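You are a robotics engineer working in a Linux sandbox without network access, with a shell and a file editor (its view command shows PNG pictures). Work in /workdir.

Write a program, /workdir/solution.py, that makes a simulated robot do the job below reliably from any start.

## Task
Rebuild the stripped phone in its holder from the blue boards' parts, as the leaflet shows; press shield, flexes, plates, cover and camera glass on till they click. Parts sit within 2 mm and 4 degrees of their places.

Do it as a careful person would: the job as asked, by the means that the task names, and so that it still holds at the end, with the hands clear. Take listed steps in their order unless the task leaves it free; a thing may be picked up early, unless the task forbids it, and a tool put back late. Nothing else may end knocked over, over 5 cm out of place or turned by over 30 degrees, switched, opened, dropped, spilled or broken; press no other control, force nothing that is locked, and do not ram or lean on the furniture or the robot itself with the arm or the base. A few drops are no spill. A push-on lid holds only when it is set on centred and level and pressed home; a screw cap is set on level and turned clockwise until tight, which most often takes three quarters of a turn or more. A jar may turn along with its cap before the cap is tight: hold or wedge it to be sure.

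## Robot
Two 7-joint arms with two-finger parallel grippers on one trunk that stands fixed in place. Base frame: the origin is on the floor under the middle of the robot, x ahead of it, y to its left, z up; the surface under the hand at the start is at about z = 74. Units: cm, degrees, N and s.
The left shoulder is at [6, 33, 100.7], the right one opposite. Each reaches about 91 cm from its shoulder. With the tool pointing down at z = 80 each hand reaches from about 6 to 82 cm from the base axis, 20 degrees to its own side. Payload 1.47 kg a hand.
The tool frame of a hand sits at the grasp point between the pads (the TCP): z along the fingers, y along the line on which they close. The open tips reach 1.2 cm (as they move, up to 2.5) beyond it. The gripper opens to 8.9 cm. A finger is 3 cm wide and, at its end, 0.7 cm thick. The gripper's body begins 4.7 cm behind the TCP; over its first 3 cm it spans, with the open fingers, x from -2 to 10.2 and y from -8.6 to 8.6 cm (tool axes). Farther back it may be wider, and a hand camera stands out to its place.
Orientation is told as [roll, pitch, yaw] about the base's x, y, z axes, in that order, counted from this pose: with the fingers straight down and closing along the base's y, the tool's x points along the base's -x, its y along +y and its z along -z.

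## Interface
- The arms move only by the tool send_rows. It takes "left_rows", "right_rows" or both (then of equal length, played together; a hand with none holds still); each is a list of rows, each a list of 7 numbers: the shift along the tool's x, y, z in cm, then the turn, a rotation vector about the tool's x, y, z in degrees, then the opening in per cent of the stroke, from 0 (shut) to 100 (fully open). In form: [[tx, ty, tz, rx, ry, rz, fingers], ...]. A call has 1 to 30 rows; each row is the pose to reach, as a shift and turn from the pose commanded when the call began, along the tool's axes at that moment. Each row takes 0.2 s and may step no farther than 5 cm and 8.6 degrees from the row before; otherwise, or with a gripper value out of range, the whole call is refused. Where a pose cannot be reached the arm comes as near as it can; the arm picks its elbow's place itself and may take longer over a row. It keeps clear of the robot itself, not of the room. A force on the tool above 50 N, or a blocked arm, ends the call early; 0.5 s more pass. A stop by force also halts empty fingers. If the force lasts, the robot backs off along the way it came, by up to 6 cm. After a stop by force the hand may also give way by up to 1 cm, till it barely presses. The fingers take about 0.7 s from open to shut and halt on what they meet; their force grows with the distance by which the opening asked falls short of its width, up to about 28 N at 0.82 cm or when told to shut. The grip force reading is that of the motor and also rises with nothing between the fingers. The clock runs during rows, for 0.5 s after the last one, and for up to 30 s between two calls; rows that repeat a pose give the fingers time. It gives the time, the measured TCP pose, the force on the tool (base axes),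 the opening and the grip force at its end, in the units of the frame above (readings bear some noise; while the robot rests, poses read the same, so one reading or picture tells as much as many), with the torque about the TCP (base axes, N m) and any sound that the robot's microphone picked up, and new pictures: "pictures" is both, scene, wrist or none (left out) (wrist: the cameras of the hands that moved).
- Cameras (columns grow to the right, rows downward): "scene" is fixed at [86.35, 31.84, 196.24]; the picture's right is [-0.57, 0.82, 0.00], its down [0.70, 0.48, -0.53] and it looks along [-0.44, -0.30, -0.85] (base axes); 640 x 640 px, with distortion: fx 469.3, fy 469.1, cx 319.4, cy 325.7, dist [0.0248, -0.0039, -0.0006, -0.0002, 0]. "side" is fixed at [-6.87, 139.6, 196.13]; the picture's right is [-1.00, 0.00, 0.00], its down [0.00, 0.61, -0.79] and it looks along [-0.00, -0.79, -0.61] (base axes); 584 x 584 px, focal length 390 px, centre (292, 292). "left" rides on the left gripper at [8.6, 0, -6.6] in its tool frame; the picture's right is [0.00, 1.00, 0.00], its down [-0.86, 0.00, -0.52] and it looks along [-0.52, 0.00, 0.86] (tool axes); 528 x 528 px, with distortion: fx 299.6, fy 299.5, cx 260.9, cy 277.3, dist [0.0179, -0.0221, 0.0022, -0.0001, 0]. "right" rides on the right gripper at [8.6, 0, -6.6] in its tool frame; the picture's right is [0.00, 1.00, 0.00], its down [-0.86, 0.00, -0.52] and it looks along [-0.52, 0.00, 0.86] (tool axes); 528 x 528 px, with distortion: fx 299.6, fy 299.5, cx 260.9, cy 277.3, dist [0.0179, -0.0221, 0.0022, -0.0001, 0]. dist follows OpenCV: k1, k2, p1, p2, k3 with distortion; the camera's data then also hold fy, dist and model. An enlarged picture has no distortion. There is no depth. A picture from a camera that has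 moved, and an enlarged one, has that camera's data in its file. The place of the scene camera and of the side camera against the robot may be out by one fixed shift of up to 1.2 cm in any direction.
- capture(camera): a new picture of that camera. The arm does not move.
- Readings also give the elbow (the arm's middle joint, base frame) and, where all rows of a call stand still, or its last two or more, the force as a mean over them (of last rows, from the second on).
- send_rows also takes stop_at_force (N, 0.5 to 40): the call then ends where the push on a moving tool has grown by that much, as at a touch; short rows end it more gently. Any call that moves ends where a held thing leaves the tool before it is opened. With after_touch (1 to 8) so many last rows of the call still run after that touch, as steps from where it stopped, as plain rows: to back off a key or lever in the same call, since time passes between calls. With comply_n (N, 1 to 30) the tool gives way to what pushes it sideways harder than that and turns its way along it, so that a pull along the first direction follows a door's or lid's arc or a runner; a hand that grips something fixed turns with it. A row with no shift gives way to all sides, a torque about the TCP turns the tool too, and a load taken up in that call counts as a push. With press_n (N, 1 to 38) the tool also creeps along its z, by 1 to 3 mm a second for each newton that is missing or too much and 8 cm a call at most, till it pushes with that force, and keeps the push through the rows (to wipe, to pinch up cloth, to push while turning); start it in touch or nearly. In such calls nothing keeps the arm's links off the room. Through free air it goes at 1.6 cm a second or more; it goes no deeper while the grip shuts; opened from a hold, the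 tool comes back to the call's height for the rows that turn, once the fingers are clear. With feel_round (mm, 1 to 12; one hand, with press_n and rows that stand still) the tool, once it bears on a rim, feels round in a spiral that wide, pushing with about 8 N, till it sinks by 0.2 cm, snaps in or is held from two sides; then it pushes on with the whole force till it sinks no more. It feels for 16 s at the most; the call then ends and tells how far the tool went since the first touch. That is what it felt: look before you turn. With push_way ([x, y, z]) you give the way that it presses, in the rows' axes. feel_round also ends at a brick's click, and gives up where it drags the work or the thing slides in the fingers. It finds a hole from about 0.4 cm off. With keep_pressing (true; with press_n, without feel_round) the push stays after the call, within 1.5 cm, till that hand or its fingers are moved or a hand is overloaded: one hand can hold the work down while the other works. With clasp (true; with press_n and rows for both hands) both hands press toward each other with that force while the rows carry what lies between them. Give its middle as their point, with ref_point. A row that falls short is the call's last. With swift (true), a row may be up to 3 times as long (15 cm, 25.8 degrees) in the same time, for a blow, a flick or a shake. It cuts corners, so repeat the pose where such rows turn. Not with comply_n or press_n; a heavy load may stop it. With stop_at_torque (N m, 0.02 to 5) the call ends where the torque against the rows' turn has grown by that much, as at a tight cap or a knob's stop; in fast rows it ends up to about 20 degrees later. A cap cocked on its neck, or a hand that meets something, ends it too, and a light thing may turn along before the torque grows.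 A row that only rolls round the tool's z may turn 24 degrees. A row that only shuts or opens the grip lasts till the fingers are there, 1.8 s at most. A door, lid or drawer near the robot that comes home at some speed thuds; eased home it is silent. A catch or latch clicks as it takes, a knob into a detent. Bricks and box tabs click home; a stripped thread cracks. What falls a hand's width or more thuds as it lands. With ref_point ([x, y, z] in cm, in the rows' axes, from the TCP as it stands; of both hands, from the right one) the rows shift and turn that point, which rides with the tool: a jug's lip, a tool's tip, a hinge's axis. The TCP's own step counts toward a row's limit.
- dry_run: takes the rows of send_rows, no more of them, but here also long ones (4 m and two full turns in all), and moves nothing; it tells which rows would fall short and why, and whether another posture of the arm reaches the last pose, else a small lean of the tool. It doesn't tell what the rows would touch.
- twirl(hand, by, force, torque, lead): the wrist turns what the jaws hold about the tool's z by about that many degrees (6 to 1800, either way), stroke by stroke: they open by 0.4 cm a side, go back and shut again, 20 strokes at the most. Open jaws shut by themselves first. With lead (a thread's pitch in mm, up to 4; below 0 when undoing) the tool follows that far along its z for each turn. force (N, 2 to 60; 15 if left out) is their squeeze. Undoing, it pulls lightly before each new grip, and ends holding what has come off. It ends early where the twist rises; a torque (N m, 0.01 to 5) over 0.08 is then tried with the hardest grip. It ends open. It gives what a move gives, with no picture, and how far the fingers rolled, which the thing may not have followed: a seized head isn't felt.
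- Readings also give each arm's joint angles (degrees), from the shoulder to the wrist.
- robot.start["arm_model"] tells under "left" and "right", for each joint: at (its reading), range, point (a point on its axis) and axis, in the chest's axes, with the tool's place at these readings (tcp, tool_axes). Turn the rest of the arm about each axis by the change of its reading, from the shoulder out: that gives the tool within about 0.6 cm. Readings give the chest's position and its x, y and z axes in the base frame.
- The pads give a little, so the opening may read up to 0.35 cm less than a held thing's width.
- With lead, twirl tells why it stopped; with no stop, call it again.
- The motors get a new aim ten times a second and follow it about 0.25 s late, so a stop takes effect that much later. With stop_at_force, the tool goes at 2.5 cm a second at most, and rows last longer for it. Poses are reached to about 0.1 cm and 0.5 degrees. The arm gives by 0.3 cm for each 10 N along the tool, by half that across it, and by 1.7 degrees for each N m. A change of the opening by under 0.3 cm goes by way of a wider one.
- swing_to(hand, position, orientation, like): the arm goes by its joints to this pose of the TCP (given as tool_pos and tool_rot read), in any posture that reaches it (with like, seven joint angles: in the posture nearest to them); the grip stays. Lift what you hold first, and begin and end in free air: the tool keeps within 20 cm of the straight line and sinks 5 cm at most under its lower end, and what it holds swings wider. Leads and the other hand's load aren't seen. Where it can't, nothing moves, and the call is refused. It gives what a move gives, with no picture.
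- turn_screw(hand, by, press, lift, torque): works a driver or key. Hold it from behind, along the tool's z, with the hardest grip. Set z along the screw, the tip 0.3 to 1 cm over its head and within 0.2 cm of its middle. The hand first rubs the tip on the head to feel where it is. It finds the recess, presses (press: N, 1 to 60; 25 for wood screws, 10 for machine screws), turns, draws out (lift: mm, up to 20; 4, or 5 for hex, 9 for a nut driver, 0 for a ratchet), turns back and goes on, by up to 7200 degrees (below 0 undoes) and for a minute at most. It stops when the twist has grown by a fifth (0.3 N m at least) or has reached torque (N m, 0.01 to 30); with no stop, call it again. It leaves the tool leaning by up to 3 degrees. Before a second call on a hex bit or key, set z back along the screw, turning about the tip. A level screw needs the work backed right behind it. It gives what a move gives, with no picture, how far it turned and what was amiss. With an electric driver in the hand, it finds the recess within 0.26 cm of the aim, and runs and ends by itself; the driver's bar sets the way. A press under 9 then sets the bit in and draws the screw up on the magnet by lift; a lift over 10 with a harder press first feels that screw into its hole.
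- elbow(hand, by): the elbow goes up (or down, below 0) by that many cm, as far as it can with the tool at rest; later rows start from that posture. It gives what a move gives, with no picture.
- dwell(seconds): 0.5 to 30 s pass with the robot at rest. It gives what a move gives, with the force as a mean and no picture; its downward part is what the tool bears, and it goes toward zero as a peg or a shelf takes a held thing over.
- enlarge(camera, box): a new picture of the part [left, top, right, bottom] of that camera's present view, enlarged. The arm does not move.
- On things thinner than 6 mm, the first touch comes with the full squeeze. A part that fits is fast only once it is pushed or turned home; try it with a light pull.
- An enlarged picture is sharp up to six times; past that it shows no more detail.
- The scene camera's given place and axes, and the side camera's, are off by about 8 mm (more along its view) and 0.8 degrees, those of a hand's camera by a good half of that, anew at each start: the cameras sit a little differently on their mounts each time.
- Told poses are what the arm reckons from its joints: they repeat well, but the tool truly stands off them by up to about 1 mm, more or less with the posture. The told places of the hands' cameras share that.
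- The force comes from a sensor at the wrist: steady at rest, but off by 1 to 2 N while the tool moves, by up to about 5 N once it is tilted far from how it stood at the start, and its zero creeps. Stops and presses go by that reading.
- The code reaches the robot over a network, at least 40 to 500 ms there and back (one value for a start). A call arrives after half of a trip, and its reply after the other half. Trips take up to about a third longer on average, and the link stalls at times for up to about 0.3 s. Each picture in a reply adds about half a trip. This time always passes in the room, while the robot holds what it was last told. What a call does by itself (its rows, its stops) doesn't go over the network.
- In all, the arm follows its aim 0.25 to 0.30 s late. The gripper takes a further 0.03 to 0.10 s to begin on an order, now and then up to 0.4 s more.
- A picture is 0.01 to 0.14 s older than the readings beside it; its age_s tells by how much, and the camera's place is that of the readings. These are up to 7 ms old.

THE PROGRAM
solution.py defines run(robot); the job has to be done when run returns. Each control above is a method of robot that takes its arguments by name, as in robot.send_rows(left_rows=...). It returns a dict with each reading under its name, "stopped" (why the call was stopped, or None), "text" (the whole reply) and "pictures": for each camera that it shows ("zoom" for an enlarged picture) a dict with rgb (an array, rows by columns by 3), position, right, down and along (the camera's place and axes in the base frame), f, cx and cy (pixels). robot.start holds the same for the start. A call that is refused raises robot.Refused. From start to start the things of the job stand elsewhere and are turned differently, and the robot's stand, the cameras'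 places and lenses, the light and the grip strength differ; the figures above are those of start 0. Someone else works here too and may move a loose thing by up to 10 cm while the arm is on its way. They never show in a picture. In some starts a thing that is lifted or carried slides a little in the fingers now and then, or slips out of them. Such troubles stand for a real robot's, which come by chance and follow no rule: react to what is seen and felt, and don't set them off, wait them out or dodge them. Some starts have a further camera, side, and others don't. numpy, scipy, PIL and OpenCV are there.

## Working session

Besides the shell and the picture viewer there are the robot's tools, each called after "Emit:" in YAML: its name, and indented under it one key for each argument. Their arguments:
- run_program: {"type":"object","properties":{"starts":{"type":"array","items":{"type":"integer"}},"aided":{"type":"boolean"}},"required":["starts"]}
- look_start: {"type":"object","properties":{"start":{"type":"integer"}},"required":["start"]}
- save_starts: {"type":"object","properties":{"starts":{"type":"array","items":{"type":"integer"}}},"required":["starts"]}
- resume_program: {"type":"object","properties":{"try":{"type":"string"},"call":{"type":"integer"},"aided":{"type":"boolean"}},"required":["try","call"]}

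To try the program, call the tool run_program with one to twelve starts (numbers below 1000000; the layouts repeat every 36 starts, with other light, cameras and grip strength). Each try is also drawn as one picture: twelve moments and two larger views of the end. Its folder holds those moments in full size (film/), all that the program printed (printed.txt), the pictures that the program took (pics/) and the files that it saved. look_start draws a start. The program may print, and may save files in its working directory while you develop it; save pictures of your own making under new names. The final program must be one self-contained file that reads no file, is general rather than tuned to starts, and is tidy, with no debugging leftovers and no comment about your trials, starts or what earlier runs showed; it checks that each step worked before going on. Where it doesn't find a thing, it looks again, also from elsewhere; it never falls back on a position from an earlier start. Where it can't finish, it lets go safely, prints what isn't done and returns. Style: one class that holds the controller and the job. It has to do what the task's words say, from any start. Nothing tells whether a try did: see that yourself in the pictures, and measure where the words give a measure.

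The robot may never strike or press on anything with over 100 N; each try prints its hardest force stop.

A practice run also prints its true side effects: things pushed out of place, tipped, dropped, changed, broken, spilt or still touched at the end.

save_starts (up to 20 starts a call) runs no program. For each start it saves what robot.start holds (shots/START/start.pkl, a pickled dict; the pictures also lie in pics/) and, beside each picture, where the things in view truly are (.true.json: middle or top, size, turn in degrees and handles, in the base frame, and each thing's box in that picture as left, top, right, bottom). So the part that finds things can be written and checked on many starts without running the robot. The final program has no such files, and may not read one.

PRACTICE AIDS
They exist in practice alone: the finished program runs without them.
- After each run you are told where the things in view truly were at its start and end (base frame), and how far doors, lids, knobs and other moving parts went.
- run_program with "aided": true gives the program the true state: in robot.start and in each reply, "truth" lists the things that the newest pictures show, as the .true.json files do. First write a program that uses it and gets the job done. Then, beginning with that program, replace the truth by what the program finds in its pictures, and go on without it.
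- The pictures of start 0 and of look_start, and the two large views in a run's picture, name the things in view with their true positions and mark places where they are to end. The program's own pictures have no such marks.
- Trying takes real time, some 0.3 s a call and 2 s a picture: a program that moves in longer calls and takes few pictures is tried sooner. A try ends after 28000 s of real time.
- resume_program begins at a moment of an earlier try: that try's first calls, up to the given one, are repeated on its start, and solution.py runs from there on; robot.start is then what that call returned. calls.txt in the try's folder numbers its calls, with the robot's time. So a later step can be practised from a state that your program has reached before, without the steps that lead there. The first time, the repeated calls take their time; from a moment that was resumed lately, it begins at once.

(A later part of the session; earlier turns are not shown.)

```bash
cd /workdir && wc -l core.py && cat core.py | sed -n 1,420p
```

```text
1074 core.py
"""Rebuilds a stripped phone in its holder from the parts on the two blue boards.

Each hand leans 45 degrees outward and grips with the low corner of its pads, which
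puts its camera right above the part. Parts, phone and fingers are measured by fitting
their outlines to enlarged pictures; heights are taken by touch.

Poses are 4 x 4 matrices in cm. A thing's own axes: u along the phone toward its dock,
v across it toward the cameras' side, w up.
"""
from types import SimpleNamespace as Record

import cv2
import numpy as np
from scipy.ndimage import gaussian_filter1d, maximum_filter, maximum_filter1d
from scipy.optimize import least_squares
from scipy.spatial.transform import Rotation

SIDE = {"left": 1, "right": -1}
STROKE = 8.88
LEAN = 45
EASY_TURN = 55
SHOULDER = {"left": (6, 33, 0), "right": (6, -33, 0)}  # from the chest
ARM_REACH, WRIST_OFFSET, HAND_LENGTH = 64, 7.6, 24.7
WALL = -40  # the wrist keeps to the left of this
SWIVEL = {"left": 20, "right": -25}  # third joint: turns both elbows to the left, away from the wall
TABLE = 74.0
BOARD_THICKNESS = 0.5
PEDESTAL = 0.8
FLOOR_HEIGHT = 1.65

# The parts, by the leaflet's steps.
# home: place on the board. seat: what the part rests on, and where.
# shapes: each (u, v, length, breadth, corner radius, bottom, top); the first is the body.
# rings: half axes of printed ellipses, for a part whose body looks like its seat.
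# grip: (u, v, w) of the pads' corner, and any further lean. width: what lies between the pads.
# pinch: how far short of that they are told to close.
# twist: how far it may turn between the pads, where that is more than its length suggests.
# clear: least height of that corner above the seat. drift: how far it swings back as it drops from there.
# spots: where the part is pressed. ends: where a fingertip slides it, if not at its spots.
# eager: it clicks at the lightest touch. under: a loose part that it covers for good.
# sure: the fit's quality that tells it from its empty seat.
PARTS = {
    "main board": dict(
        hand="left", home=(-3.0, -4.0), seat=("phone", -3.85, -0.8, 0), pocket=True,
        shapes=[(0, 0, 2.7, 3.6, 0.06, 0, 0.15), (-0.5, 0, 1.2, 1.6, 0.04, 0.15, 0.3),
                (0.95, 1.1, 0.64, 1.04, 0.15, 0.15, 0.3), (0.95, -1.1, 0.64, 1.04, 0.15, 0.15, 0.3)],
        grip=(0, 0.45, -0.08), width=2.68, clear=0.2, spots=[(-0.5, 0, 0.3)]),
    "dock board": dict(
        hand="right", home=(-6.6, -11.5), seat=("phone", 5.25, 0, 0), pocket=True,
        shapes=[(0, 0, 2.3, 1.6, 0.06, 0, 0.14), (-0.76, 0.3, 0.64, 1.04, 0.15, 0.14, 0.28),
                (0.77, 0, 0.74, 0.86, 0.15, 0.14, 0.45)],
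        grip=(0, 0, -0.07), width=2.28, clear=0.25, spots=[(0.77, 0, 0.45)]),
    "front camera": dict(
        hand="left", home=(0.0, -11.5), seat=("phone", -5.95, -2.05, 0), pocket=True,
        shapes=[(0, 0, 0.9, 0.9, 0.06, 0, 0.5), (0, 0, 0.7, 0.7, 0, 0.5, 0.5)],
        grip=(0, 0, 0.22), width=0.9, clear=0.25, spots=[(0, 0, 0.5)]),
    "ear speaker": dict(
        hand="left", home=(-4.2, -11.5), seat=("phone", -5.95, -0.2, 0), pocket=True,
        shapes=[(0, 0, 0.9, 1.5, 0.06, 0, 0.45), (0, 0, 0.7, 1.3, 0, 0.45, 0.45)],
        grip=(0, 0.3, 0.2), width=0.9, clear=0.25, spots=[(0, 0, 0.45)]),
    "wide camera": dict(
        hand="left", home=(4.2, -7.6), seat=("phone", -4.25, 1.95, 0), pocket=True,
        shapes=[(0, 0, 1.1, 1.1, 0.06, 0, 0.6), (0, 0, 0.8, 0.8, 0.4, 0.6, 0.75)],
        grip=(0, 0, 0.24), width=1.1, clear=0.18, spots=[(0, 0, 0.75)]),
    "main camera": dict(
        hand="left", home=(4.2, -11.5), seat=("phone", -5.75, 1.95, 0), pocket=True,
        shapes=[(0, 0, 1.3, 1.3, 0.06, 0, 0.6), (0, 0, 1.0, 1.0, 0.5, 0.6, 0.75)],
        grip=(0, -0.48, 0.36), width=1.3, twist=5, clear=0.64, drift=0.04, spots=[(0, 0, 0.75)]),
    "coin motor": dict(
        hand="right", home=(3.2, -11.5), seat=("phone", 4.61, 2.05, 0), pocket=True,
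        shapes=[(0, 0, 1.0, 1.0, 0.5, 0, 0.4), (0, 0, 0.71, 0.71, 0.355, 0.4, 0.4)],
        grip=(0, 0, -0.03), width=1.0, pinch=0.22, clear=0.18, spots=[(0, 0, 0.4)]),
    "headphone jack": dict(
        hand="right", home=(7.2, -11.5), seat=("phone", 5.87, 1.95, 0), pocket=True,
        shapes=[(0, 0, 1.1, 0.9, 0.06, 0, 0.5), (0.395, 0, 0.19, 0.8, 0, 0.5, 0.5)],
        grip=(0, 0, 0.26), width=1.1, clear=0.45, spots=[(0, 0, 0.5)]),
    "speaker box": dict(
        hand="right", home=(-1.2, -11.5), seat=("phone", 5.25, -2.0, 0), pocket=True,
        shapes=[(0, 0, 2.3, 1.3, 0.06, 0, 0.5), (0, 0, 2.1, 1.1, 0, 0.5, 0.5),
                (-0.36, 0, 1.22, 0.87, 0.33, 0.5, 0.5), (0.735, 0, 0.38, 0.38, 0.19, 0.5, 0.5)],
        grip=(0, 0, 0.22), width=2.28, clear=0.25, spots=[(0, 0, 0.5)]),
    "battery": dict(
        hand="right", home=(-5.2, -5.4), seat=("phone", 0.8, -0.35, 0), pocket=True,
        shapes=[(0, 0, 6.0, 4.6, 0.1, 0, 0.45), (-2.72, 0, 0.54, 4.56, 0, 0.45, 0.45),
                (0.85, -0.93, 3.56, 2.4, 0.2, 0.45, 0.45), (0.85, -0.93, 3.44, 2.28, 0.16, 0.45, 0.45)],
        grip=(0, -0.2, 0.15), width=6.0, clear=0.18, spots=[(0, 0, 0.45)], ends=[(-2, 0, 0.45), (2, 0, 0.45)]),
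    "chip shield": dict(
        hand="left", home=(3.0, -3.2), seat=("main board", -0.5, 0, 0.3),
        shapes=[(0, 0, 1.46, 1.86, 0.1, -0.15, 0.12)],
        grip=(0, 0.17, -0.1), width=1.47, clear=0.18, spots=[(0, 0, 0.12)], clicks=True, eager=True, sure=0.88),
    "charging coil": dict(
        hand="right", home=(5.0, -6.1), seat=("phone", 1.65, -1.35, 0.45),
        shapes=[(0, 0, 3.4, 2.3, 0.3, 0, 0.1)], rings=[(1.505, 1.015), (0.73, 0.332)],
        grip=(0, 0, -0.12), width=3.39, clear=0.06, spots=[(0, 0, 0.1)]),
    "battery flex": dict(
        hand="right", home=(5.6, -1.1), seat=("main board", 1.82, -1.1, 0.45),
        shapes=[(0, 0, 2.2, 0.85, 0.1, 0, 0.1), (0.8, 0, 0.42, 0.62, 0.1, 0.1, 0.1),
                (-0.87, 0, 0.45, 0.85, 0.05, 0.1, 0.1)],
        grip=(0, 0, -0.12), width=2.2, clear=0.05, spots=[(-0.87, 0, 0.1)], clicks=True, eager=True),
    "long flex": dict(
        hand="right", home=(-4.0, 0.3), seat=("phone", 0.8, 0.3, 0.45),
        shapes=[(0, 0, 7.85, 0.85, 0.1, 0, 0.1), (-3.69, 0, 0.46, 0.85, 0.05, 0.1, 0.1),
                (3.69, 0, 0.46, 0.85, 0.05, 0.1, 0.1)],
        grip=(0, 0, -0.15), width=7.84, clear=0.05, spots=[(-3.7, 0, 0.1), (3.7, 0, 0.1)], clicks=True),
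    "dock plate": dict(
        hand="left", home=(3.6, 4.0), seat=("phone", 5.3, 0, 0.62),
        shapes=[(0, 0, 2.4, 5.3, 0.25, 0, 0.16), (0.7, 1.14, 0.32, 0.32, 0.16, 0.16, 0.16),
                (0.7, -1.07, 0.32, 0.32, 0.16, 0.16, 0.16), (-0.36, 2.03, 0.98, 0.165, 0, 0.16, 0.16),
                (-0.36, -2.03, 0.98, 0.165, 0, 0.16, 0.16)],
        grip=(0, 0, -0.08), width=2.4, clear=0.05, spots=[(0.3, 0, 0.16)], clicks=True),
    "board plate": dict(
        hand="left", home=(-2.2, 3.0), seat=("phone", -4.45, -0.65, 0.62),
        shapes=[(0, 0, 4.1, 3.9, 0.25, 0, 0.16), (-1.5, 1.62, 0.32, 0.32, 0.16, 0.16, 0.16),
                (-1.5, -0.53, 0.32, 0.32, 0.16, 0.16, 0.16), (0.38, 1.4, 2.38, 0.11, 0, 0.16, 0.16),
                (0.38, -1.41, 2.38, 0.11, 0, 0.16, 0.16)],
        grip=(0, 0, -0.08), width=4.08, clear=0.05, spots=[(-1.0, 0.4, 0.16)], clicks=True),
    "back cover": dict(
        hand="right", home=(0.0, 8.5), seat=("phone", 0, 0, 0),
        shapes=[(0, 0, 13.6, 6.0, 0.6, 0, 0.93), (-4.98, 1.92, 2.96, 1.47, 0.2, 0.93, 0.93)],
        grip=(-6.63, 1.92, 0.5, 5), width=0.32, pinch=0.32, clear=0.78, spots=[(0, 0, 0.93)],
        ends=[(-4.5, -0.5, 0.93), (4.5, 0, 0.93)], clicks=True, under="charging coil"),
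    "camera glass": dict(
        hand="left", home=(0.0, 10.55), seat=("back cover", -5.0, 1.95, 0.8),
        shapes=[(0, 0, 3.25, 1.73, 0.28, 0.13, 0.34), (-0.73, 0, 1.1, 1.1, 0.55, 0.34, 0.34),
                (0.72, 0, 0.92, 0.92, 0.46, 0.34, 0.34)],
        grip=(0, 0, 0.08), width=3.3, clear=0.24, spots=[(0, 0, 0.34)], clicks=True, eager=True),
}
BOARDS = {"left": (0, 0, 12.8, 27.8, 0.6, 0, 0), "right": (0, 0, 18.8, 27.8, 0.6, 0, 0)}
HOLDER = (0, 0, 16.5, 8.3, 0.6, -0.28, -0.28)
BEZEL = (0, 0, 14.47, 6.88, 1.0, -0.28, 0)
RIM = (0, 0, 13.11, 5.49, 0.6, 0, 0.22)
CLEARING = (0, -11, 0)  # free table between the boards, in the phone's frame
RIB_HEIGHT = 0.15
POCKET_PLAY = 0.06
BEVEL = 0.025
AJAR = 0.14  # the fingers let go by this little, so that they guide the part and spare its neighbours
DRAG = 0.007  # how far opening fingers draw a part back, for each cm of its width


def frame(x=0.0, y=0.0, z=0.0, rx=0.0, ry=0.0, rz=0.0):
    """The pose with this shift and this rotation vector, in degrees."""
    pose = np.eye(4)
    pose[:3, :3] = Rotation.from_rotvec([rx, ry, rz], degrees=True).as_matrix()
    pose[:3, 3] = x, y, z
    return pose


def between(start, end):
    """The shift and rotation vector that lead from start to end, in start's axes."""
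    step = np.linalg.inv(start) @ end
    return np.r_[step[:3, 3], Rotation.from_matrix(step[:3, :3]).as_rotvec(degrees=True)]


def apply(pose, points):
    return np.asarray(points, float) @ pose[:3, :3].T + pose[:3, 3]


def yaw_of(pose):
    return np.degrees(np.arctan2(pose[1, 0], pose[0, 0]))


def tilt_of(pose):
    return np.degrees(np.arccos(min(pose[2, 2], 1)))


def apart(one, other):
    """The distance between two poses over the table."""
    return np.linalg.norm(one[:2, 3] - other[:2, 3])


def heading_of(pose):
    """How far a pose is turned from the phone's way, in which a hand leans straight outward."""
    return (yaw_of(pose) + 270) % 360 - 180


def level(pose, height=None):
    """The same place and heading without tilt, at another height if one is given."""
    return frame(*pose[:2, 3], pose[2, 3] if height is None else height, rz=yaw_of(pose))



def finger_length(gap):
    """How far the tips reach beyond the TCP; the fingers swing on an arc."""
    return np.sqrt(30.25 - (gap / 2 - 0.894) ** 2) - 2.99


def corner(gap, lean=LEAN):
    """The level frame midway between the pads' low corners, in the tool's frame."""
    c, s = np.cos(np.radians(lean)), np.sin(np.radians(lean))
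    return np.array([[0, c, s, -1.5], [1, 0, 0, 0], [0, s, -c, finger_length(gap)], [0, 0, 0, 1]])


def tool_for(place, gap, lean=LEAN):
    return place @ np.linalg.inv(corner(gap, lean))


def hand_points(width):
    """Points on the underside of the open fingers and of the gripper's body, in the pads' frame."""
    points = [(side * (width / 2 + out), along, abs(along) + rise) for side in (-1, 1) for along in np.linspace(-2, 2, 21)
              for out, rise in ((0.1, 0), (0.55, 0), (1.0, 0), (1.7, 0.75))]
    return np.array([*points, (8.6, -5.4, 4.2), (-8.6, -5.4, 4.2)])


def outline(shapes, inward=False, walls=False, sign=0, spacing=0.15):
    """Edge points as rows: place, normal, tangent, depth of the wall below, sign of contrast."""
    rows = []
    for u, v, length, breadth, radius, bottom, top in shapes:
        half = np.array([length, breadth]) / 2 - radius
        marks = []
        for angle in np.arange(4) * np.pi / 2:
            normal = np.round([np.cos(angle), np.sin(angle)])
            along = np.array([-normal[1], normal[0]])
            run = abs(along) @ half - 0.04
            if run > 0:
                for t in np.linspace(-run, run, max(int(2 * run / spacing), 8)):
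                    marks.append((normal * (half + radius) + t * along, normal))
            if radius > 0.155:
                for turn in angle + np.radians([9, 27, 45, 63, 81]):
                    ray = np.array([np.cos(turn), np.sin(turn)])
                    marks.append(((normal + along) * half + radius * ray, ray))
        for point, normal in marks:
            normal = -normal if inward else normal
            rows.append([u + point[0], v + point[1], top, *normal, 0, -normal[1], normal[0], 0,
                         (top - bottom) * walls, sign])
    return np.array(rows)


def ring_outline(rings, height):
    rows = []
    for a, b in rings:
        for turn in np.linspace(0, 2 * np.pi, 60, endpoint=False):
            c, s = np.cos(turn), np.sin(turn)
            x, y = np.array([b * c, a * s]) / np.hypot(b * c, a * s)
            rows.append([a * c, b * s, height, x, y, 0, -y, x, 0, 0, 0])
    return np.array(rows)


def finger_outline(gap):
    """The fingers' edges that the hand camera sees against the table, in the tool's frame."""
    length, rows = finger_length(gap), []
    c, s = np.cos(np.radians(38.5)), np.sin(np.radians(38.5))
    for side in (-1, 1):
        face, inward = side * (gap / 2 + 0.013), (0, -side, 0)
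        rows += [(x, face, length - 0.089, *inward, 1, 0, 0) for x in np.linspace(-1.1, 1.1, 16)]
        rows += [(-1.49, face, length - z, *inward, 0, 0, 1) for z in np.linspace(0.5, 3.0, 16)]
        rows += [(1.142 + 0.4 * c, face + side * y, length - 0.348 + 0.4 * s, c, 0, s, 0, 1, 0)
                 for y in np.linspace(0.2, 0.45, 8)]
        rows += [(1.542, face + side * 0.667, length - z, 0, side, 0, 0, 0, 1) for z in np.linspace(0.5, 1.3, 6)]
    return np.c_[rows, np.zeros(len(rows)), np.ones(len(rows))]


def moved(pose, edges):
    out = edges.copy()
    out[:, 0:3] = apply(pose, edges[:, 0:3])
    out[:, 3:6] = edges[:, 3:6] @ pose[:3, :3].T
    out[:, 6:9] = edges[:, 6:9] @ pose[:3, :3].T
    return out


def block(pose, shape, margin=0.0):
    """A shape as a box that hides what lies behind it: its middle's pose and half sizes."""
    u, v, length, breadth, _, bottom, top = shape
    return pose @ frame(u, v, (bottom + top) / 2), np.array([length / 2 + margin, breadth / 2 + margin, (top - bottom) / 2])


def hidden(points, eye, blocks):
    """Which points cannot be seen from the eye."""
    out = np.zeros(points.shape[:-1], bool)
    for pose, half in blocks:
        inverse = np.linalg.inv(pose)
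        start = apply(inverse, points)
        way = apply(inverse, eye) - start + 1e-9
        a, b = (-half - start) / way, (half - start) / way
        out |= np.minimum(a, b).max(-1).clip(0) < np.maximum(a, b).min(-1).clip(None, 1)
    return out


def headroom(points, table, blocks):
    """How far the points keep above the table and the level boxes that stand on it."""
    ground = np.full(len(points), table)
    for pose, half in blocks:
        over = (abs((points - pose[:3, 3]) @ pose[:3, :2]) < half[:2] + 0.1).all(1)
        ground[over] = np.maximum(ground[over], pose[2, 3] + half[2])
    return (points[:, 2] - ground).min()


def project(shot, points):
    local = apply(np.linalg.inv(shot.camera), points)
    x, y = (local[..., :2] / local[..., 2:].clip(0.1)).clip(-1.5, 1.5).T
    k1, k2, p1, p2, k3 = shot.dist
    r = x * x + y * y
    gain = 1 + r * (k1 + r * (k2 + r * k3))
    warped = np.array([x * gain + 2 * p1 * x * y + p2 * (r + 2 * x * x), y * gain + p1 * (r + 2 * y * y) + 2 * p2 * x * y])
    return warped.T * shot.focal + shot.centre


def in_view(shot, pixels, margin=4):
    return ((pixels > margin) & (pixels < np.array(shot.image.shape[1::-1]) - 1 - margin)).all(-1)


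def sample(image, pixels):
    pixels = pixels.astype(np.float32)
    return cv2.remap(image, pixels[..., 0], pixels[..., 1], cv2.INTER_LINEAR, borderMode=cv2.BORDER_REPLICATE)


def sight(shot, edges, pose, blocks):
    """Where a model's visible edges fall in a picture, and how they move with its pose."""
    eye = shot.camera[:3, 3]
    points, normals = edges[:, 0:3].copy(), edges[:, 3:6]
    facing = ((apply(np.linalg.inv(pose), eye) - points) * normals).sum(1) > 0
    points[:, 2] -= facing * edges[:, 9]
    seen = in_view(shot, project(shot, apply(pose, points)))
    seen &= ~hidden(apply(pose, points + 0.04 * normals + [0, 0, 0.01]), eye, [*shot.blocks, *blocks])
    points, edges = points[seen], edges[seen]
    pixels = project(shot, apply(pose, points))
    along = project(shot, apply(pose, points + 0.01 * edges[:, 6:9])) - pixels
    along /= np.linalg.norm(along, axis=1, keepdims=True)
    across = along[:, ::-1] * [-1, 1]
    across *= np.sign(((project(shot, apply(pose, points + 0.01 * edges[:, 3:6])) - pixels) * across).sum(1))[:, None]
    slopes = np.stack([((project(shot, apply(pose @ frame(*step), points)) - pixels) * across).sum(1) / 1e-3
                       for step in 1e-3 * np.eye(6)], 1)
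    return Record(shot=shot, pixels=pixels, along=along, across=across, slopes=slopes, sign=edges[:, 10], index=np.flatnonzero(seen))


def contrast(view, reach):
    """Edge strength at every half pixel along each edge point's normal, reach pixels to either side."""
    offsets = np.arange(-2 * reach - 8, 2 * reach + 9) / 2
    line = view.pixels[:, None] + offsets[:, None] * view.across[:, None]
    profile = sum(sample(view.shot.image, line + k * view.along[:, None]) for k in (-3, -1.5, 0, 1.5, 3)) / 5
    slope = 2 * gaussian_filter1d(profile, 2, axis=1, order=1)[:, 8:-8]
    signed = (view.sign[:, None] * slope.sum(2) / 1.7).clip(0)
    return np.where(view.sign[:, None] == 0, np.linalg.norm(slope, axis=2), signed)


def fit(shots, edges, guess, reach, spread, blocks=()):
    """Fits an edge model's pose to pictures; returns it with the share of edges that were found.

    reach: how far to search in up to three of the six freedoms. spread: how far each may be off.
    """
    pose, reach, spread = guess, np.array(reach, float), np.array(spread, float)
    axes, free = np.flatnonzero(reach), np.flatnonzero(spread)

    def views():
        return [view for view in (sight(shot, edges, pose, blocks) for shot in shots) if len(view.pixels) > 5]

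    for _ in range(2 if len(axes) else 0):
        seen = views()
        if not seen:
            return guess, 0.0
        slopes = np.vstack([view.slopes[:, axes] for view in seen])
        travel = abs(slopes).max(0) * reach[axes]
        counts = np.ceil(travel / 0.8).clip(1, 12).astype(int)
        steps = reach[axes] / counts
        grid = np.stack(np.meshgrid(*[np.arange(-n, n + 1) * s for n, s in zip(counts, steps)])).reshape(len(axes), -1)
        span = int(travel.sum()) + 2
        strength = np.vstack([contrast(view, span) for view in seen])
        strength = maximum_filter1d(strength / (strength + 0.03), 2 * int((travel / counts).max()) + 1, axis=1)
        cells = np.rint(2 * (slopes @ grid + span)).astype(int)
        change = np.zeros(6)
        change[axes] = grid[:, np.take_along_axis(strength, cells, 1).sum(0).argmax()]
        pose = pose @ frame(*change)
        reach[axes] = np.minimum(3 * steps, reach[axes])

    offsets = np.arange(-24, 25) / 2
    for band in (3, 2.5, 2, 2):
        seen = views()
        if not seen:
            return guess, 0.0
        slopes = np.vstack([view.slopes for view in seen])
        grain = np.clip(BEVEL * abs(slopes[:, :2]).max(), 1, 3)
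        slopes, span = slopes[:, free], band * grain
        strength = np.vstack([contrast(view, 12) for view in seen])
        peaks = (strength >= np.roll(strength, 1, 1)) & (strength > np.roll(strength, -1, 1)) & (abs(offsets) <= span)
        best = (peaks * strength * np.exp(-(offsets / span) ** 2)).argmax(1).clip(1, 47)
        before, peak, after = (strength[np.arange(len(best)), best + k] for k in (-1, 0, 1))
        gaps = offsets[best] + 0.25 * (before - after) / (before - 2 * peak + after - 1e-9)
        found = (abs(gaps) <= span + 0.5) & (peak > max(0.008, 3 * np.percentile(strength, 30)))
        gaps = np.where(found, gaps, 0)
        drift = between(guess, pose)[free]
        step = np.zeros(len(free))
        for _ in range(6):
            weights = found * peak / (peak + 0.03) / (1 + ((gaps - slopes @ step) / grain) ** 2)
            weights *= 150 * len(seen) / len(gaps) / grain ** 2
            step = np.linalg.solve(slopes.T * weights @ slopes + np.diag(spread[free] ** -2),
                                   slopes.T * weights @ gaps - drift / spread[free] ** 2)
        change = np.zeros(6)
        change[free] = step
        pose = pose @ frame(*change)
    return pose, float(np.mean(found & (abs(gaps - slopes @ step) < 1.3 * grain)))


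def search(shots, edges, middle, span, yaws, scale):
    """Level poses within span of middle at which an edge model matches best, as (score, pose)."""
    radius = int(np.linalg.norm(edges[:, :2], axis=1).max() * scale) + 4
    ticks = np.arange(-span * scale - radius, span * scale + radius) / scale
    ground = np.dstack(np.meshgrid(ticks, ticks, [0.0])) + middle
    field, count = np.zeros(ground.shape[:2], complex), np.zeros(ground.shape[:2])
    for shot in shots:
        pixels = project(shot, ground)
        seen = in_view(shot, pixels) & ~hidden(ground, shot.camera[:3, 3], shot.blocks)
        blur = 0.5 * shot.focal[0] / (shot.camera[2, 3] - middle[2]) / scale
        image = sample(cv2.GaussianBlur(shot.image, (0, 0), blur), pixels)
        twice = ((cv2.Sobel(image, -1, 1, 0) + 1j * cv2.Sobel(image, -1, 0, 1)) ** 2).sum(2) / 64
        size = np.sqrt(abs(twice)) + 1e-9
        field += seen * twice / (size * (size + 0.02))
        count += seen
    field = (field / count.clip(1)).astype(np.complex64)
    inner, scores = np.s_[radius:-radius, radius:-radius], []
    for yaw in yaws:
        turned = moved(frame(rz=yaw), edges)
        cells = np.rint(turned[:, :2] * scale).astype(int) + radius
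        kernel = np.zeros((2 * radius + 1,) * 2, np.complex64)
        np.add.at(kernel, (cells[:, 1], cells[:, 0]), (turned[:, 3] + 1j * turned[:, 4]) ** 2 / len(edges))
        scores.append(sum(cv2.filter2D(f(field).copy(), -1, f(kernel).copy(), borderType=cv2.BORDER_CONSTANT)
                          for f in (np.real, np.imag))[inner])
    score, turn = np.max(scores, 0), np.argmax(scores, 0)
    cells = np.argwhere(score == maximum_filter(score, scale + 1))
    cells = sorted(map(tuple, cells), key=lambda cell: -score[cell])[:30]
    return [(float(score[cell]), frame(*ground[inner][cell], rz=yaws[turn[cell]])) for cell in cells]
```

```bash
cd /workdir && cat core.py | sed -n 420,760p
```

```text
class PhoneBuilder:
    """Moves the arms, measures with the hand cameras and does the job."""

    def __init__(self, robot):
        self.robot = robot
        self.reading = robot.start
        usual = dict(pocket=False, clicks=False, eager=False, rings=None, ends=None, under=None, twist=0, drift=0,
                     pinch=0.3, sure=0.75)
        self.parts = {name: Record(name=name, **{**usual, **entry}) for name, entry in PARTS.items()}
        for part in self.parts.values():
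            part.size, part.top, part.grip = max(part.shapes[0][2:4]), part.shapes[0][6], frame(*part.grip)
            part.tried, part.checks = [], 0
            part.edges = ring_outline(part.rings, part.top) if part.rings else outline(part.shapes)
        self.aim = {hand: self.tool(hand) for hand in SIDE}
        self.opening = dict.fromkeys(SIDE, STROKE)
        self.mount = {hand: np.linalg.inv(self.tool(hand)) @ self.camera_of(robot.start["pictures"][hand]) for hand in SIDE}
        self.phone = {}
        self.floor = {}
        self.board = {}
        self.fitted = {"phone": np.eye(4)}
        self.active = None
        self.clicked = False

    # Arms

    def tool(self, hand):
        pose = frame(*self.reading[hand + "_tool_pos"])
        turn = Rotation.from_euler("xyz", self.reading[hand + "_tool_rot"], degrees=True)
        pose[:3, :3] = turn.as_matrix() @ np.diag([-1, 1, -1])
        return pose

    def gap(self, hand):
        return self.reading[hand + "_finger_gap"]

    def tip(self, hand):
        return self.tool(hand) @ corner(self.gap(hand))

    def load(self, hand):
        return self.reading[hand + "_ft_force"][2]

    def note(self, reply):
        self.reading = reply
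        self.clicked |= "snap" in str(reply.get("heard"))

    def move(self, hand, *legs, **options):
        """Runs legs of (tool pose, opening in cm, cm a row); tells whether the last pose was reached."""
        path, here = [], self.aim[hand]
        for target, opening, pace in legs:
            way = between(here, target)
            count = int(max(1, np.ceil(np.linalg.norm(way[:3]) / pace - 1e-6), np.ceil(np.linalg.norm(way[3:]) / 8)))
            path += [(here @ frame(*(way * k / count)), opening) for k in range(1, count + 1)]
            here = target
        for first in range(0, len(path), 30):
            chunk = path[first:first + 30]
            rows = [[*between(self.aim[hand], pose).tolist(), float(np.clip(100 * opening / STROKE, 0, 100))]
                    for pose, opening in chunk]
            self.note(self.robot.send_rows(**{hand + "_rows": rows}, **options))
            self.aim[hand], self.opening[hand] = chunk[-1]
            if self.reading["stopped"] or "out of reach" in self.reading["text"]:
                self.aim[hand] = self.tool(hand)
                return False
        return True

    def posture(self, hand, target, way):
        """Joint angles for a tool pose, with the elbow up and the wrist turned little; way: the sign of its bend, or 0."""
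        model = self.robot.start["arm_model"][hand]
        chest, tool = frame(*self.reading["chest position"]), frame(*model["tcp"])
        chest[:3, :3], tool[:3, :3] = np.transpose(self.reading["chest axes"]), np.transpose(model["tool_axes"])

        def error(angles):
            pose = chest
            for point, axis, turn in zip(np.array(model["point"]), np.array(model["axis"]), angles - model["at"]):
                pose = pose @ frame(*point, *(axis * turn)) @ frame(*-point)
            wishes = np.array([0.02 * angles[1], 0.04 * (angles[2] - SWIVEL[hand]), 0.01 * angles[4]])
            return np.r_[between(pose @ tool, target), wishes]

        limits = np.array(model["range"], float)
        if way:
            limits[5, int(way < 0)] = 0
        answers = [least_squares(error, [20, 30, SWIVEL[hand], 110, twist, bend, -twist], bounds=limits.T, max_nfev=60)
                   for twist in (60, -60) for bend in (30, -30) if bend * way >= 0]
        return min(answers, key=lambda answer: answer.cost).x.tolist()

    def strain(self, hand, pads):
        """By how much a pose of the pads overstretches the arm or nears the wall."""
        wrist = tool_for(pads, 1) @ frame(z=-HAND_LENGTH)
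        x, y, z = apply(np.linalg.inv(wrist), np.add(self.reading["chest position"], SHOULDER[hand]))
        stretch = np.hypot(np.hypot(x, y) - WRIST_OFFSET, z)
        return max(stretch - ARM_REACH, WALL - wrist[1, 3], 0)

    def at_ease(self, hand, pose, height=None):
        """The same place without tilt, turned as much like the pose as the arm follows with ease."""
        yaws = np.clip(heading_of(pose), -EASY_TURN, EASY_TURN) * np.array([1, 0.5, 0]) - 90
        return min((frame(*level(pose, height)[:3, 3], rz=yaw) for yaw in yaws), key=lambda pads: self.strain(hand, pads))

    def swing(self, hand, target, like):
        """Goes to a tool pose by the joints; tells whether the robot could."""
        turn = Rotation.from_matrix(target[:3, :3] @ np.diag([-1, 1, -1])).as_euler("xyz", degrees=True)
        try:
            self.note(self.robot.swing_to(hand=hand, position=target[:3, 3].tolist(), orientation=turn.tolist(), like=list(like)))
        except self.robot.Refused:
            return False
        self.aim[hand] = self.tool(hand) if self.reading["stopped"] else target
        return not self.reading["stopped"]

    def lift(self, hand, height, opening=None, pace=0.6):
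        self.move(hand, (frame(z=height) @ self.aim[hand], self.opening[hand] if opening is None else opening, pace))

    def travel(self, hand, target, opening, pace=4.9):
        """Goes over to a tool pose by way of the greater height; the last swing sheds what the rows have strayed."""
        here = self.aim[hand]
        rise = target[2, 3] - here[2, 3]
        legs = [(target, opening, pace)]
        if rise > 0.2:
            legs = [(frame(z=rise) @ here, self.opening[hand], 2), *legs]
        elif rise < -0.5:
            legs = [(frame(z=-rise) @ target, opening, pace), (target, opening, min(pace, -rise / 2))]
        if not self.move(hand, *legs):
            return False
        self.swing(hand, target, self.reading[hand + "_joint angles"])
        return True

    def cross(self, hand, target, way=0):
        """Goes high over a tool pose by the joints, which sets the elbow afresh."""
        if self.tip(hand)[2, 3] < TABLE + 10:
            self.lift(hand, TABLE + 11 - self.tip(hand)[2, 3], pace=3)
        return self.swing(hand, frame(z=max(TABLE + 13 - target[2, 3], 0)) @ target, self.posture(hand, target, way))

    def reach(self, hand, target, opening):
        """Goes to a tool pose: straight if it is near and the rows get there, else from above."""
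        distance, turn = np.linalg.norm(between(self.aim[hand], target).reshape(2, 3), axis=1)
        if distance < 10 and turn < 40 and self.travel(hand, target, opening):
            return True
        self.cross(hand, target)
        return self.travel(hand, target, opening)

    def touch(self, hand, expected, leeway):
        """Lowers the fingers gently on a surface about expected high; returns its height or None."""
        opening, tip = self.opening[hand], self.aim[hand] @ corner(self.gap(hand))
        near, beyond = (tool_for(level(tip, expected + d), self.gap(hand)) for d in (leeway, -leeway))
        if self.move(hand, (near, opening, 0.5), (beyond, opening, 0.1), stop_at_force=2):
            return None
        return self.tip(hand)[2, 3]

    def push(self, hand):
        """Presses straight down from a touch, harder while nothing has clicked, then lifts off."""
        for force in (6, 14):
            here = self.aim[hand]
            self.move(hand, *[(here, self.opening[hand], 1)] * 7, press_n=force, push_way=(-here[2, :3]).tolist(), comply_n=2)
            self.aim[hand] = self.tool(hand)
            if self.clicked:
                break
        self.lift(hand, 1.4)
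        self.aim[hand] = self.tool(hand)

    def park(self, hand):
        rest = tool_for(frame(54, 30 * SIDE[hand], TABLE + 16, rz=-90), self.opening[hand], 31)
        if not self.cross(hand, rest):
            self.travel(hand, rest, self.opening[hand])

    def let_go(self, hand):
        """Lowers what the fingers may hold until it touches, and opens them."""
        if self.gap(hand) > 0.2 and self.reading[hand + "_gripper_force"] > 2.5:
            down = frame(z=TABLE + 0.2 - self.tip(hand)[2, 3]) @ self.aim[hand]
            self.move(hand, (down, self.opening[hand], 0.5), stop_at_force=2)
            self.lift(hand, 0, opening=self.gap(hand) + 0.5)

    def use(self, hand):
        """Takes the other hand out of the way."""
        if self.active not in (None, hand):
            self.park(self.active)
        self.active = hand

    # Cameras

    @staticmethod
    def camera_of(picture):
        pose = frame(*picture["position"])
        pose[:3, :3] = Rotation.from_matrix(np.stack([picture[k] for k in ("right", "down", "along")], 1)).as_matrix()
        return pose

    def shot(self, hand, picture):
        tool, gap = self.tool(hand), self.gap(hand)
        length = finger_length(gap)
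        blocks = [(tool @ frame(0, side * (gap / 2 + y), length - z), np.array(half)) for side in (-1, 1)
                  for y, z, half in ((0.34, 2.95, (1.58, 0.39, 3.0)), (0.9, 3.5, (0.95, 0.5, 3.0)), (0.9, 6.5, (1.9, 1.9, 2.3)))]
        return Record(image=np.sqrt(picture["rgb"].astype(np.float32) / 255), tool=tool, blocks=blocks,
                      camera=tool @ self.mount[hand], dist=picture.get("dist", np.zeros(5)),
                      focal=np.array([picture["f"], picture.get("fy", picture["f"])]),
                      centre=np.array([picture["cx"], picture["cy"]]))

    def capture(self, hand):
        return self.shot(hand, self.robot.capture(camera=hand)["pictures"][hand])

    def look(self, hand, point, size):
        """An enlarged picture that shows a square of this size around a point."""
        lens = self.robot.start["pictures"][hand]
        x, y, z = apply(np.linalg.inv(self.tool(hand) @ self.mount[hand]), point)
        width = lens["rgb"].shape[0]
        side = int(np.clip(max(size, 8) * lens["f"] / z, width / 6, width))
        left, top = (int(np.clip(c + lens["f"] * t / z - side / 2, 0, width - side)) for c, t in ((lens["cx"], x), (lens["cy"], y)))
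        reply = self.robot.enlarge(camera=hand, box=[left, top, left + side, top + side])
        return self.shot(hand, reply["pictures"]["zoom"])

    def calibrate(self, hand):
        """Finds how the camera sits on its mount from the fingers' outline."""
        shot = self.look(hand, apply(self.tool(hand), [0, 0, 1.2]), self.gap(hand) + 4)
        shot.blocks = []
        edges = moved(np.linalg.inv(self.mount[hand]), finger_outline(self.gap(hand)))
        pose, quality = fit([shot], edges, shot.camera, (1, 1, 1, 0, 0, 0), (0.5, 0.5, 0.5, 0.1, 0.1, 0.4))
        self.mount[hand] = self.mount[hand] @ np.linalg.inv(pose) @ shot.camera
        return quality > 0.6

    def board_outline(self, hand):
        edges = [outline([BOARDS[hand]], spacing=0.4)]
        edges += [moved(frame(*part.home, PEDESTAL), outline(part.shapes[:1], spacing=0.4))
                  for part in self.parts.values() if part.hand == hand]
        return np.vstack(edges)

    def phone_outline(self):
        """The edges of the phone as far as it is built, and the boxes that hide some of them."""
        pockets = [(*part.seat[1:3], part.shapes[0][2] + POCKET_PLAY, part.shapes[0][3] + POCKET_PLAY, 0.1, 0, RIB_HEIGHT)
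                   for part in self.parts.values() if part.pocket and part.name not in self.fitted]
        edges = np.vstack([outline([BEZEL], walls=True, sign=1), outline([HOLDER], spacing=0.4)]
                          + [outline([pocket], inward=True, walls=True, sign=1) for pocket in pockets])
        length, breadth = RIM[2:4]
        walls = [(s * (length / 2 + 0.1), 0, 0.2, breadth, 0, 0, RIM[6]) for s in (-1, 1)]
        walls += [(0, s * (breadth / 2 + 0.1), length, 0.2, 0, 0, RIM[6]) for s in (-1, 1)]
        boxes = [block(np.eye(4), wall) for wall in walls]
        boxes += [block(pose, self.parts[name].shapes[0], 0.04) for name, pose in self.fitted.items() if name != "phone"]
        return edges, boxes

    def measure_phone(self, hand, blocks=(), near=True):
        """Where the phone appears from the arm's present posture; near: it was measured closely before."""
        edges, boxes = self.phone_outline()
        guess = self.phone[hand]
        boxes = [*((guess @ pose, half) for pose, half in boxes), *blocks]
        shots, results = [self.look(hand, guess[:3, 3], 17)], [(guess, 0.45)]
        if not near:
            results.append(fit(shots, edges, guess, (0.4, 0.4, 0, 0, 0, 1.6), (0.5, 0.5, 0.3, 0.5, 0.5, 2), boxes))
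        else:
            results.append(fit(shots, edges, guess, (0.15, 0.15, 0, 0, 0, 0.6), (0.1, 0.1, 0.05, 0.1, 0.1, 0.2), boxes))
        if results[1][1] < 0.75:
            pose, quality = fit(shots, edges, guess, (0.5, 0.5, 0.5, 0, 0, 0), (0.3, 0.3, 0.3, 0.1, 0.1, 0.5), boxes)
            results.append((pose, quality - 0.08))
        return max(results, key=lambda result: result[1])[0]

    # The job

    def survey(self, hand):
        """Calibrates a hand's camera and finds its board and the phone, from another place if need be."""
        yaws = np.arange(-136, -43, 2)
        for x, y, height in ((60, 18, 21), (64, 14, 27), (56, 24, 27), (64, 22, 16)):
            if not self.cross(hand, tool_for(frame(x, y * SIDE[hand], TABLE + height, rz=-90), 5, 31)):
                continue
            self.move(hand, (self.aim[hand], 6, 1))
            if not self.calibrate(hand):
                continue
            shot = self.capture(hand)
            for found, edges, middle, span, lies, scale in (
                    (self.board, self.board_outline(hand), (68, 18 * SIDE[hand], TABLE + PEDESTAL), 36, BOARD_THICKNESS, 4),
                    (self.phone, self.phone_outline()[0], (72, 5, TABLE + FLOOR_HEIGHT), 25, FLOOR_HEIGHT, 6)):
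                _, pose = search([shot], edges, middle, span, yaws, scale)[0]
                pose, quality = fit([shot], edges, level(pose, TABLE + lies), (0.5, 0.5, 0, 0, 0, 2), (1, 1, 0, 0, 0, 3))
                if quality > 0.65:
                    found[hand] = pose
            if hand in self.board and hand in self.phone:
                return
        raise RuntimeError(f"the {hand} hand's camera does not find its board and the phone")

    def sound(self, hand, place):
        """The height at which the fingertips meet a surface that is seen at this place."""
        for _ in range(3):
            self.reach(hand, tool_for(level(place) @ frame(z=1.6), 1), 1)
            height = self.touch(hand, place[2, 3], 0.4)
            self.lift(hand, 2, pace=1)
            if height is not None and abs(height - place[2, 3]) < 0.25:
                return height
        raise RuntimeError(f"the {hand} hand does not feel a surface where it is seen")

    def study(self, hand):
        """Takes the heights of a hand's board and of the phone's floor by touch, and measures the phone."""
        self.use(hand)
        self.board[hand][2, 3] = self.sound(hand, self.board[hand] @ frame(0, -9 if hand == "right" else -8))
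        for part in self.parts.values():
            if part.hand == hand:
                part.pose = part.pedestal = self.board[hand] @ frame(*part.home, PEDESTAL)
        self.reach(hand, tool_for(level(self.phone[hand]) @ frame(0.8, -0.3, 1.6), 1), 1)
        self.phone[hand] = self.measure_phone(hand, near=False)
        middle = self.phone[hand] @ frame(0.8, -0.3)
        self.floor[hand] = self.sound(hand, middle) - middle[2, 3]

    def seat_of(self, part):
        """The part's place in the phone's frame."""
        return self.fitted[part.seat[0]] @ frame(*part.seat[1:])

    def goal(self, part, phone):
        """A part's seat in the phone as seen, level and at the height at which the fingers meet it."""
        doubt = np.clip((phone[2, 3] - self.phone[part.hand][2, 3]) / 2, -0.05, 0.05)
        return level(frame(z=self.floor[part.hand] - doubt) @ phone @ self.seat_of(part))

    def near_seat(self, part):
        return np.linalg.norm((part.pose - self.goal(part, self.phone[part.hand]))[:3, 3]) < 1.1

    def table(self, hand):
        return self.board[hand][2, 3] - BOARD_THICKNESS

    def obstacles(self, part):
        """Boxes round all that stands on the table but this part."""
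        phone = self.phone[part.hand]
        boxes = [block(phone, HOLDER), block(phone, BEZEL), *(block(self.board[hand], BOARDS[hand]) for hand in SIDE)]
        boxes += [(phone @ pose, half) for pose, half in self.phone_outline()[1]]
        for other in self.parts.values():
            boxes.append(block(other.pedestal, (0, 0, *0.75 * np.array(other.shapes[0][2:4]), 0, 0, 0)))
            if other is not part and other.name not in self.fitted:
                boxes += [block(other.pose, shape) for shape in other.shapes]
        return boxes

    def buried(self, part, pose):
        """Whether a pose puts a part inside what is known to stand there."""
        return headroom(apply(pose, [[0, 0, part.top]]), self.table(part.hand), self.obstacles(part)) < -0.3

    def holds(self, part):
        return abs(self.gap(part.hand) - part.width) < 0.2 and self.reading[part.hand + "_gripper_force"] > 2.5

    def view(self, part, pose):
        return self.look(part.hand, pose[:3, 3], part.size + 2.5)

    def measure(self, part, place, reach, spread):
        """Measures a part that should lie at a place, or else near it; returns its pose and the fit's quality."""
        shots, step = [self.view(part, place)], np.clip(12 / part.size, 1, 8)
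        pose, quality = fit(shots, part.edges, place, reach, spread)
        if quality < 0.8:
            yaws = yaw_of(place) + np.arange(-30, 30, step)
            found = search(shots, part.edges, place[:3, 3] + [0, 0, part.top], 1.5, yaws, 20)[:4]
            tilt = np.linalg.inv(level(place, 0)) @ place
            other, better = max((fit(shots, part.edges, level(match, 0) @ tilt, (0.15, 0.15, 0, 0, 0, step),
                                     (0.3, 0.3, 0.1, 0, 0, step)) for _, match in found), key=lambda result: result[1])
            if better > quality + 0.08:
```

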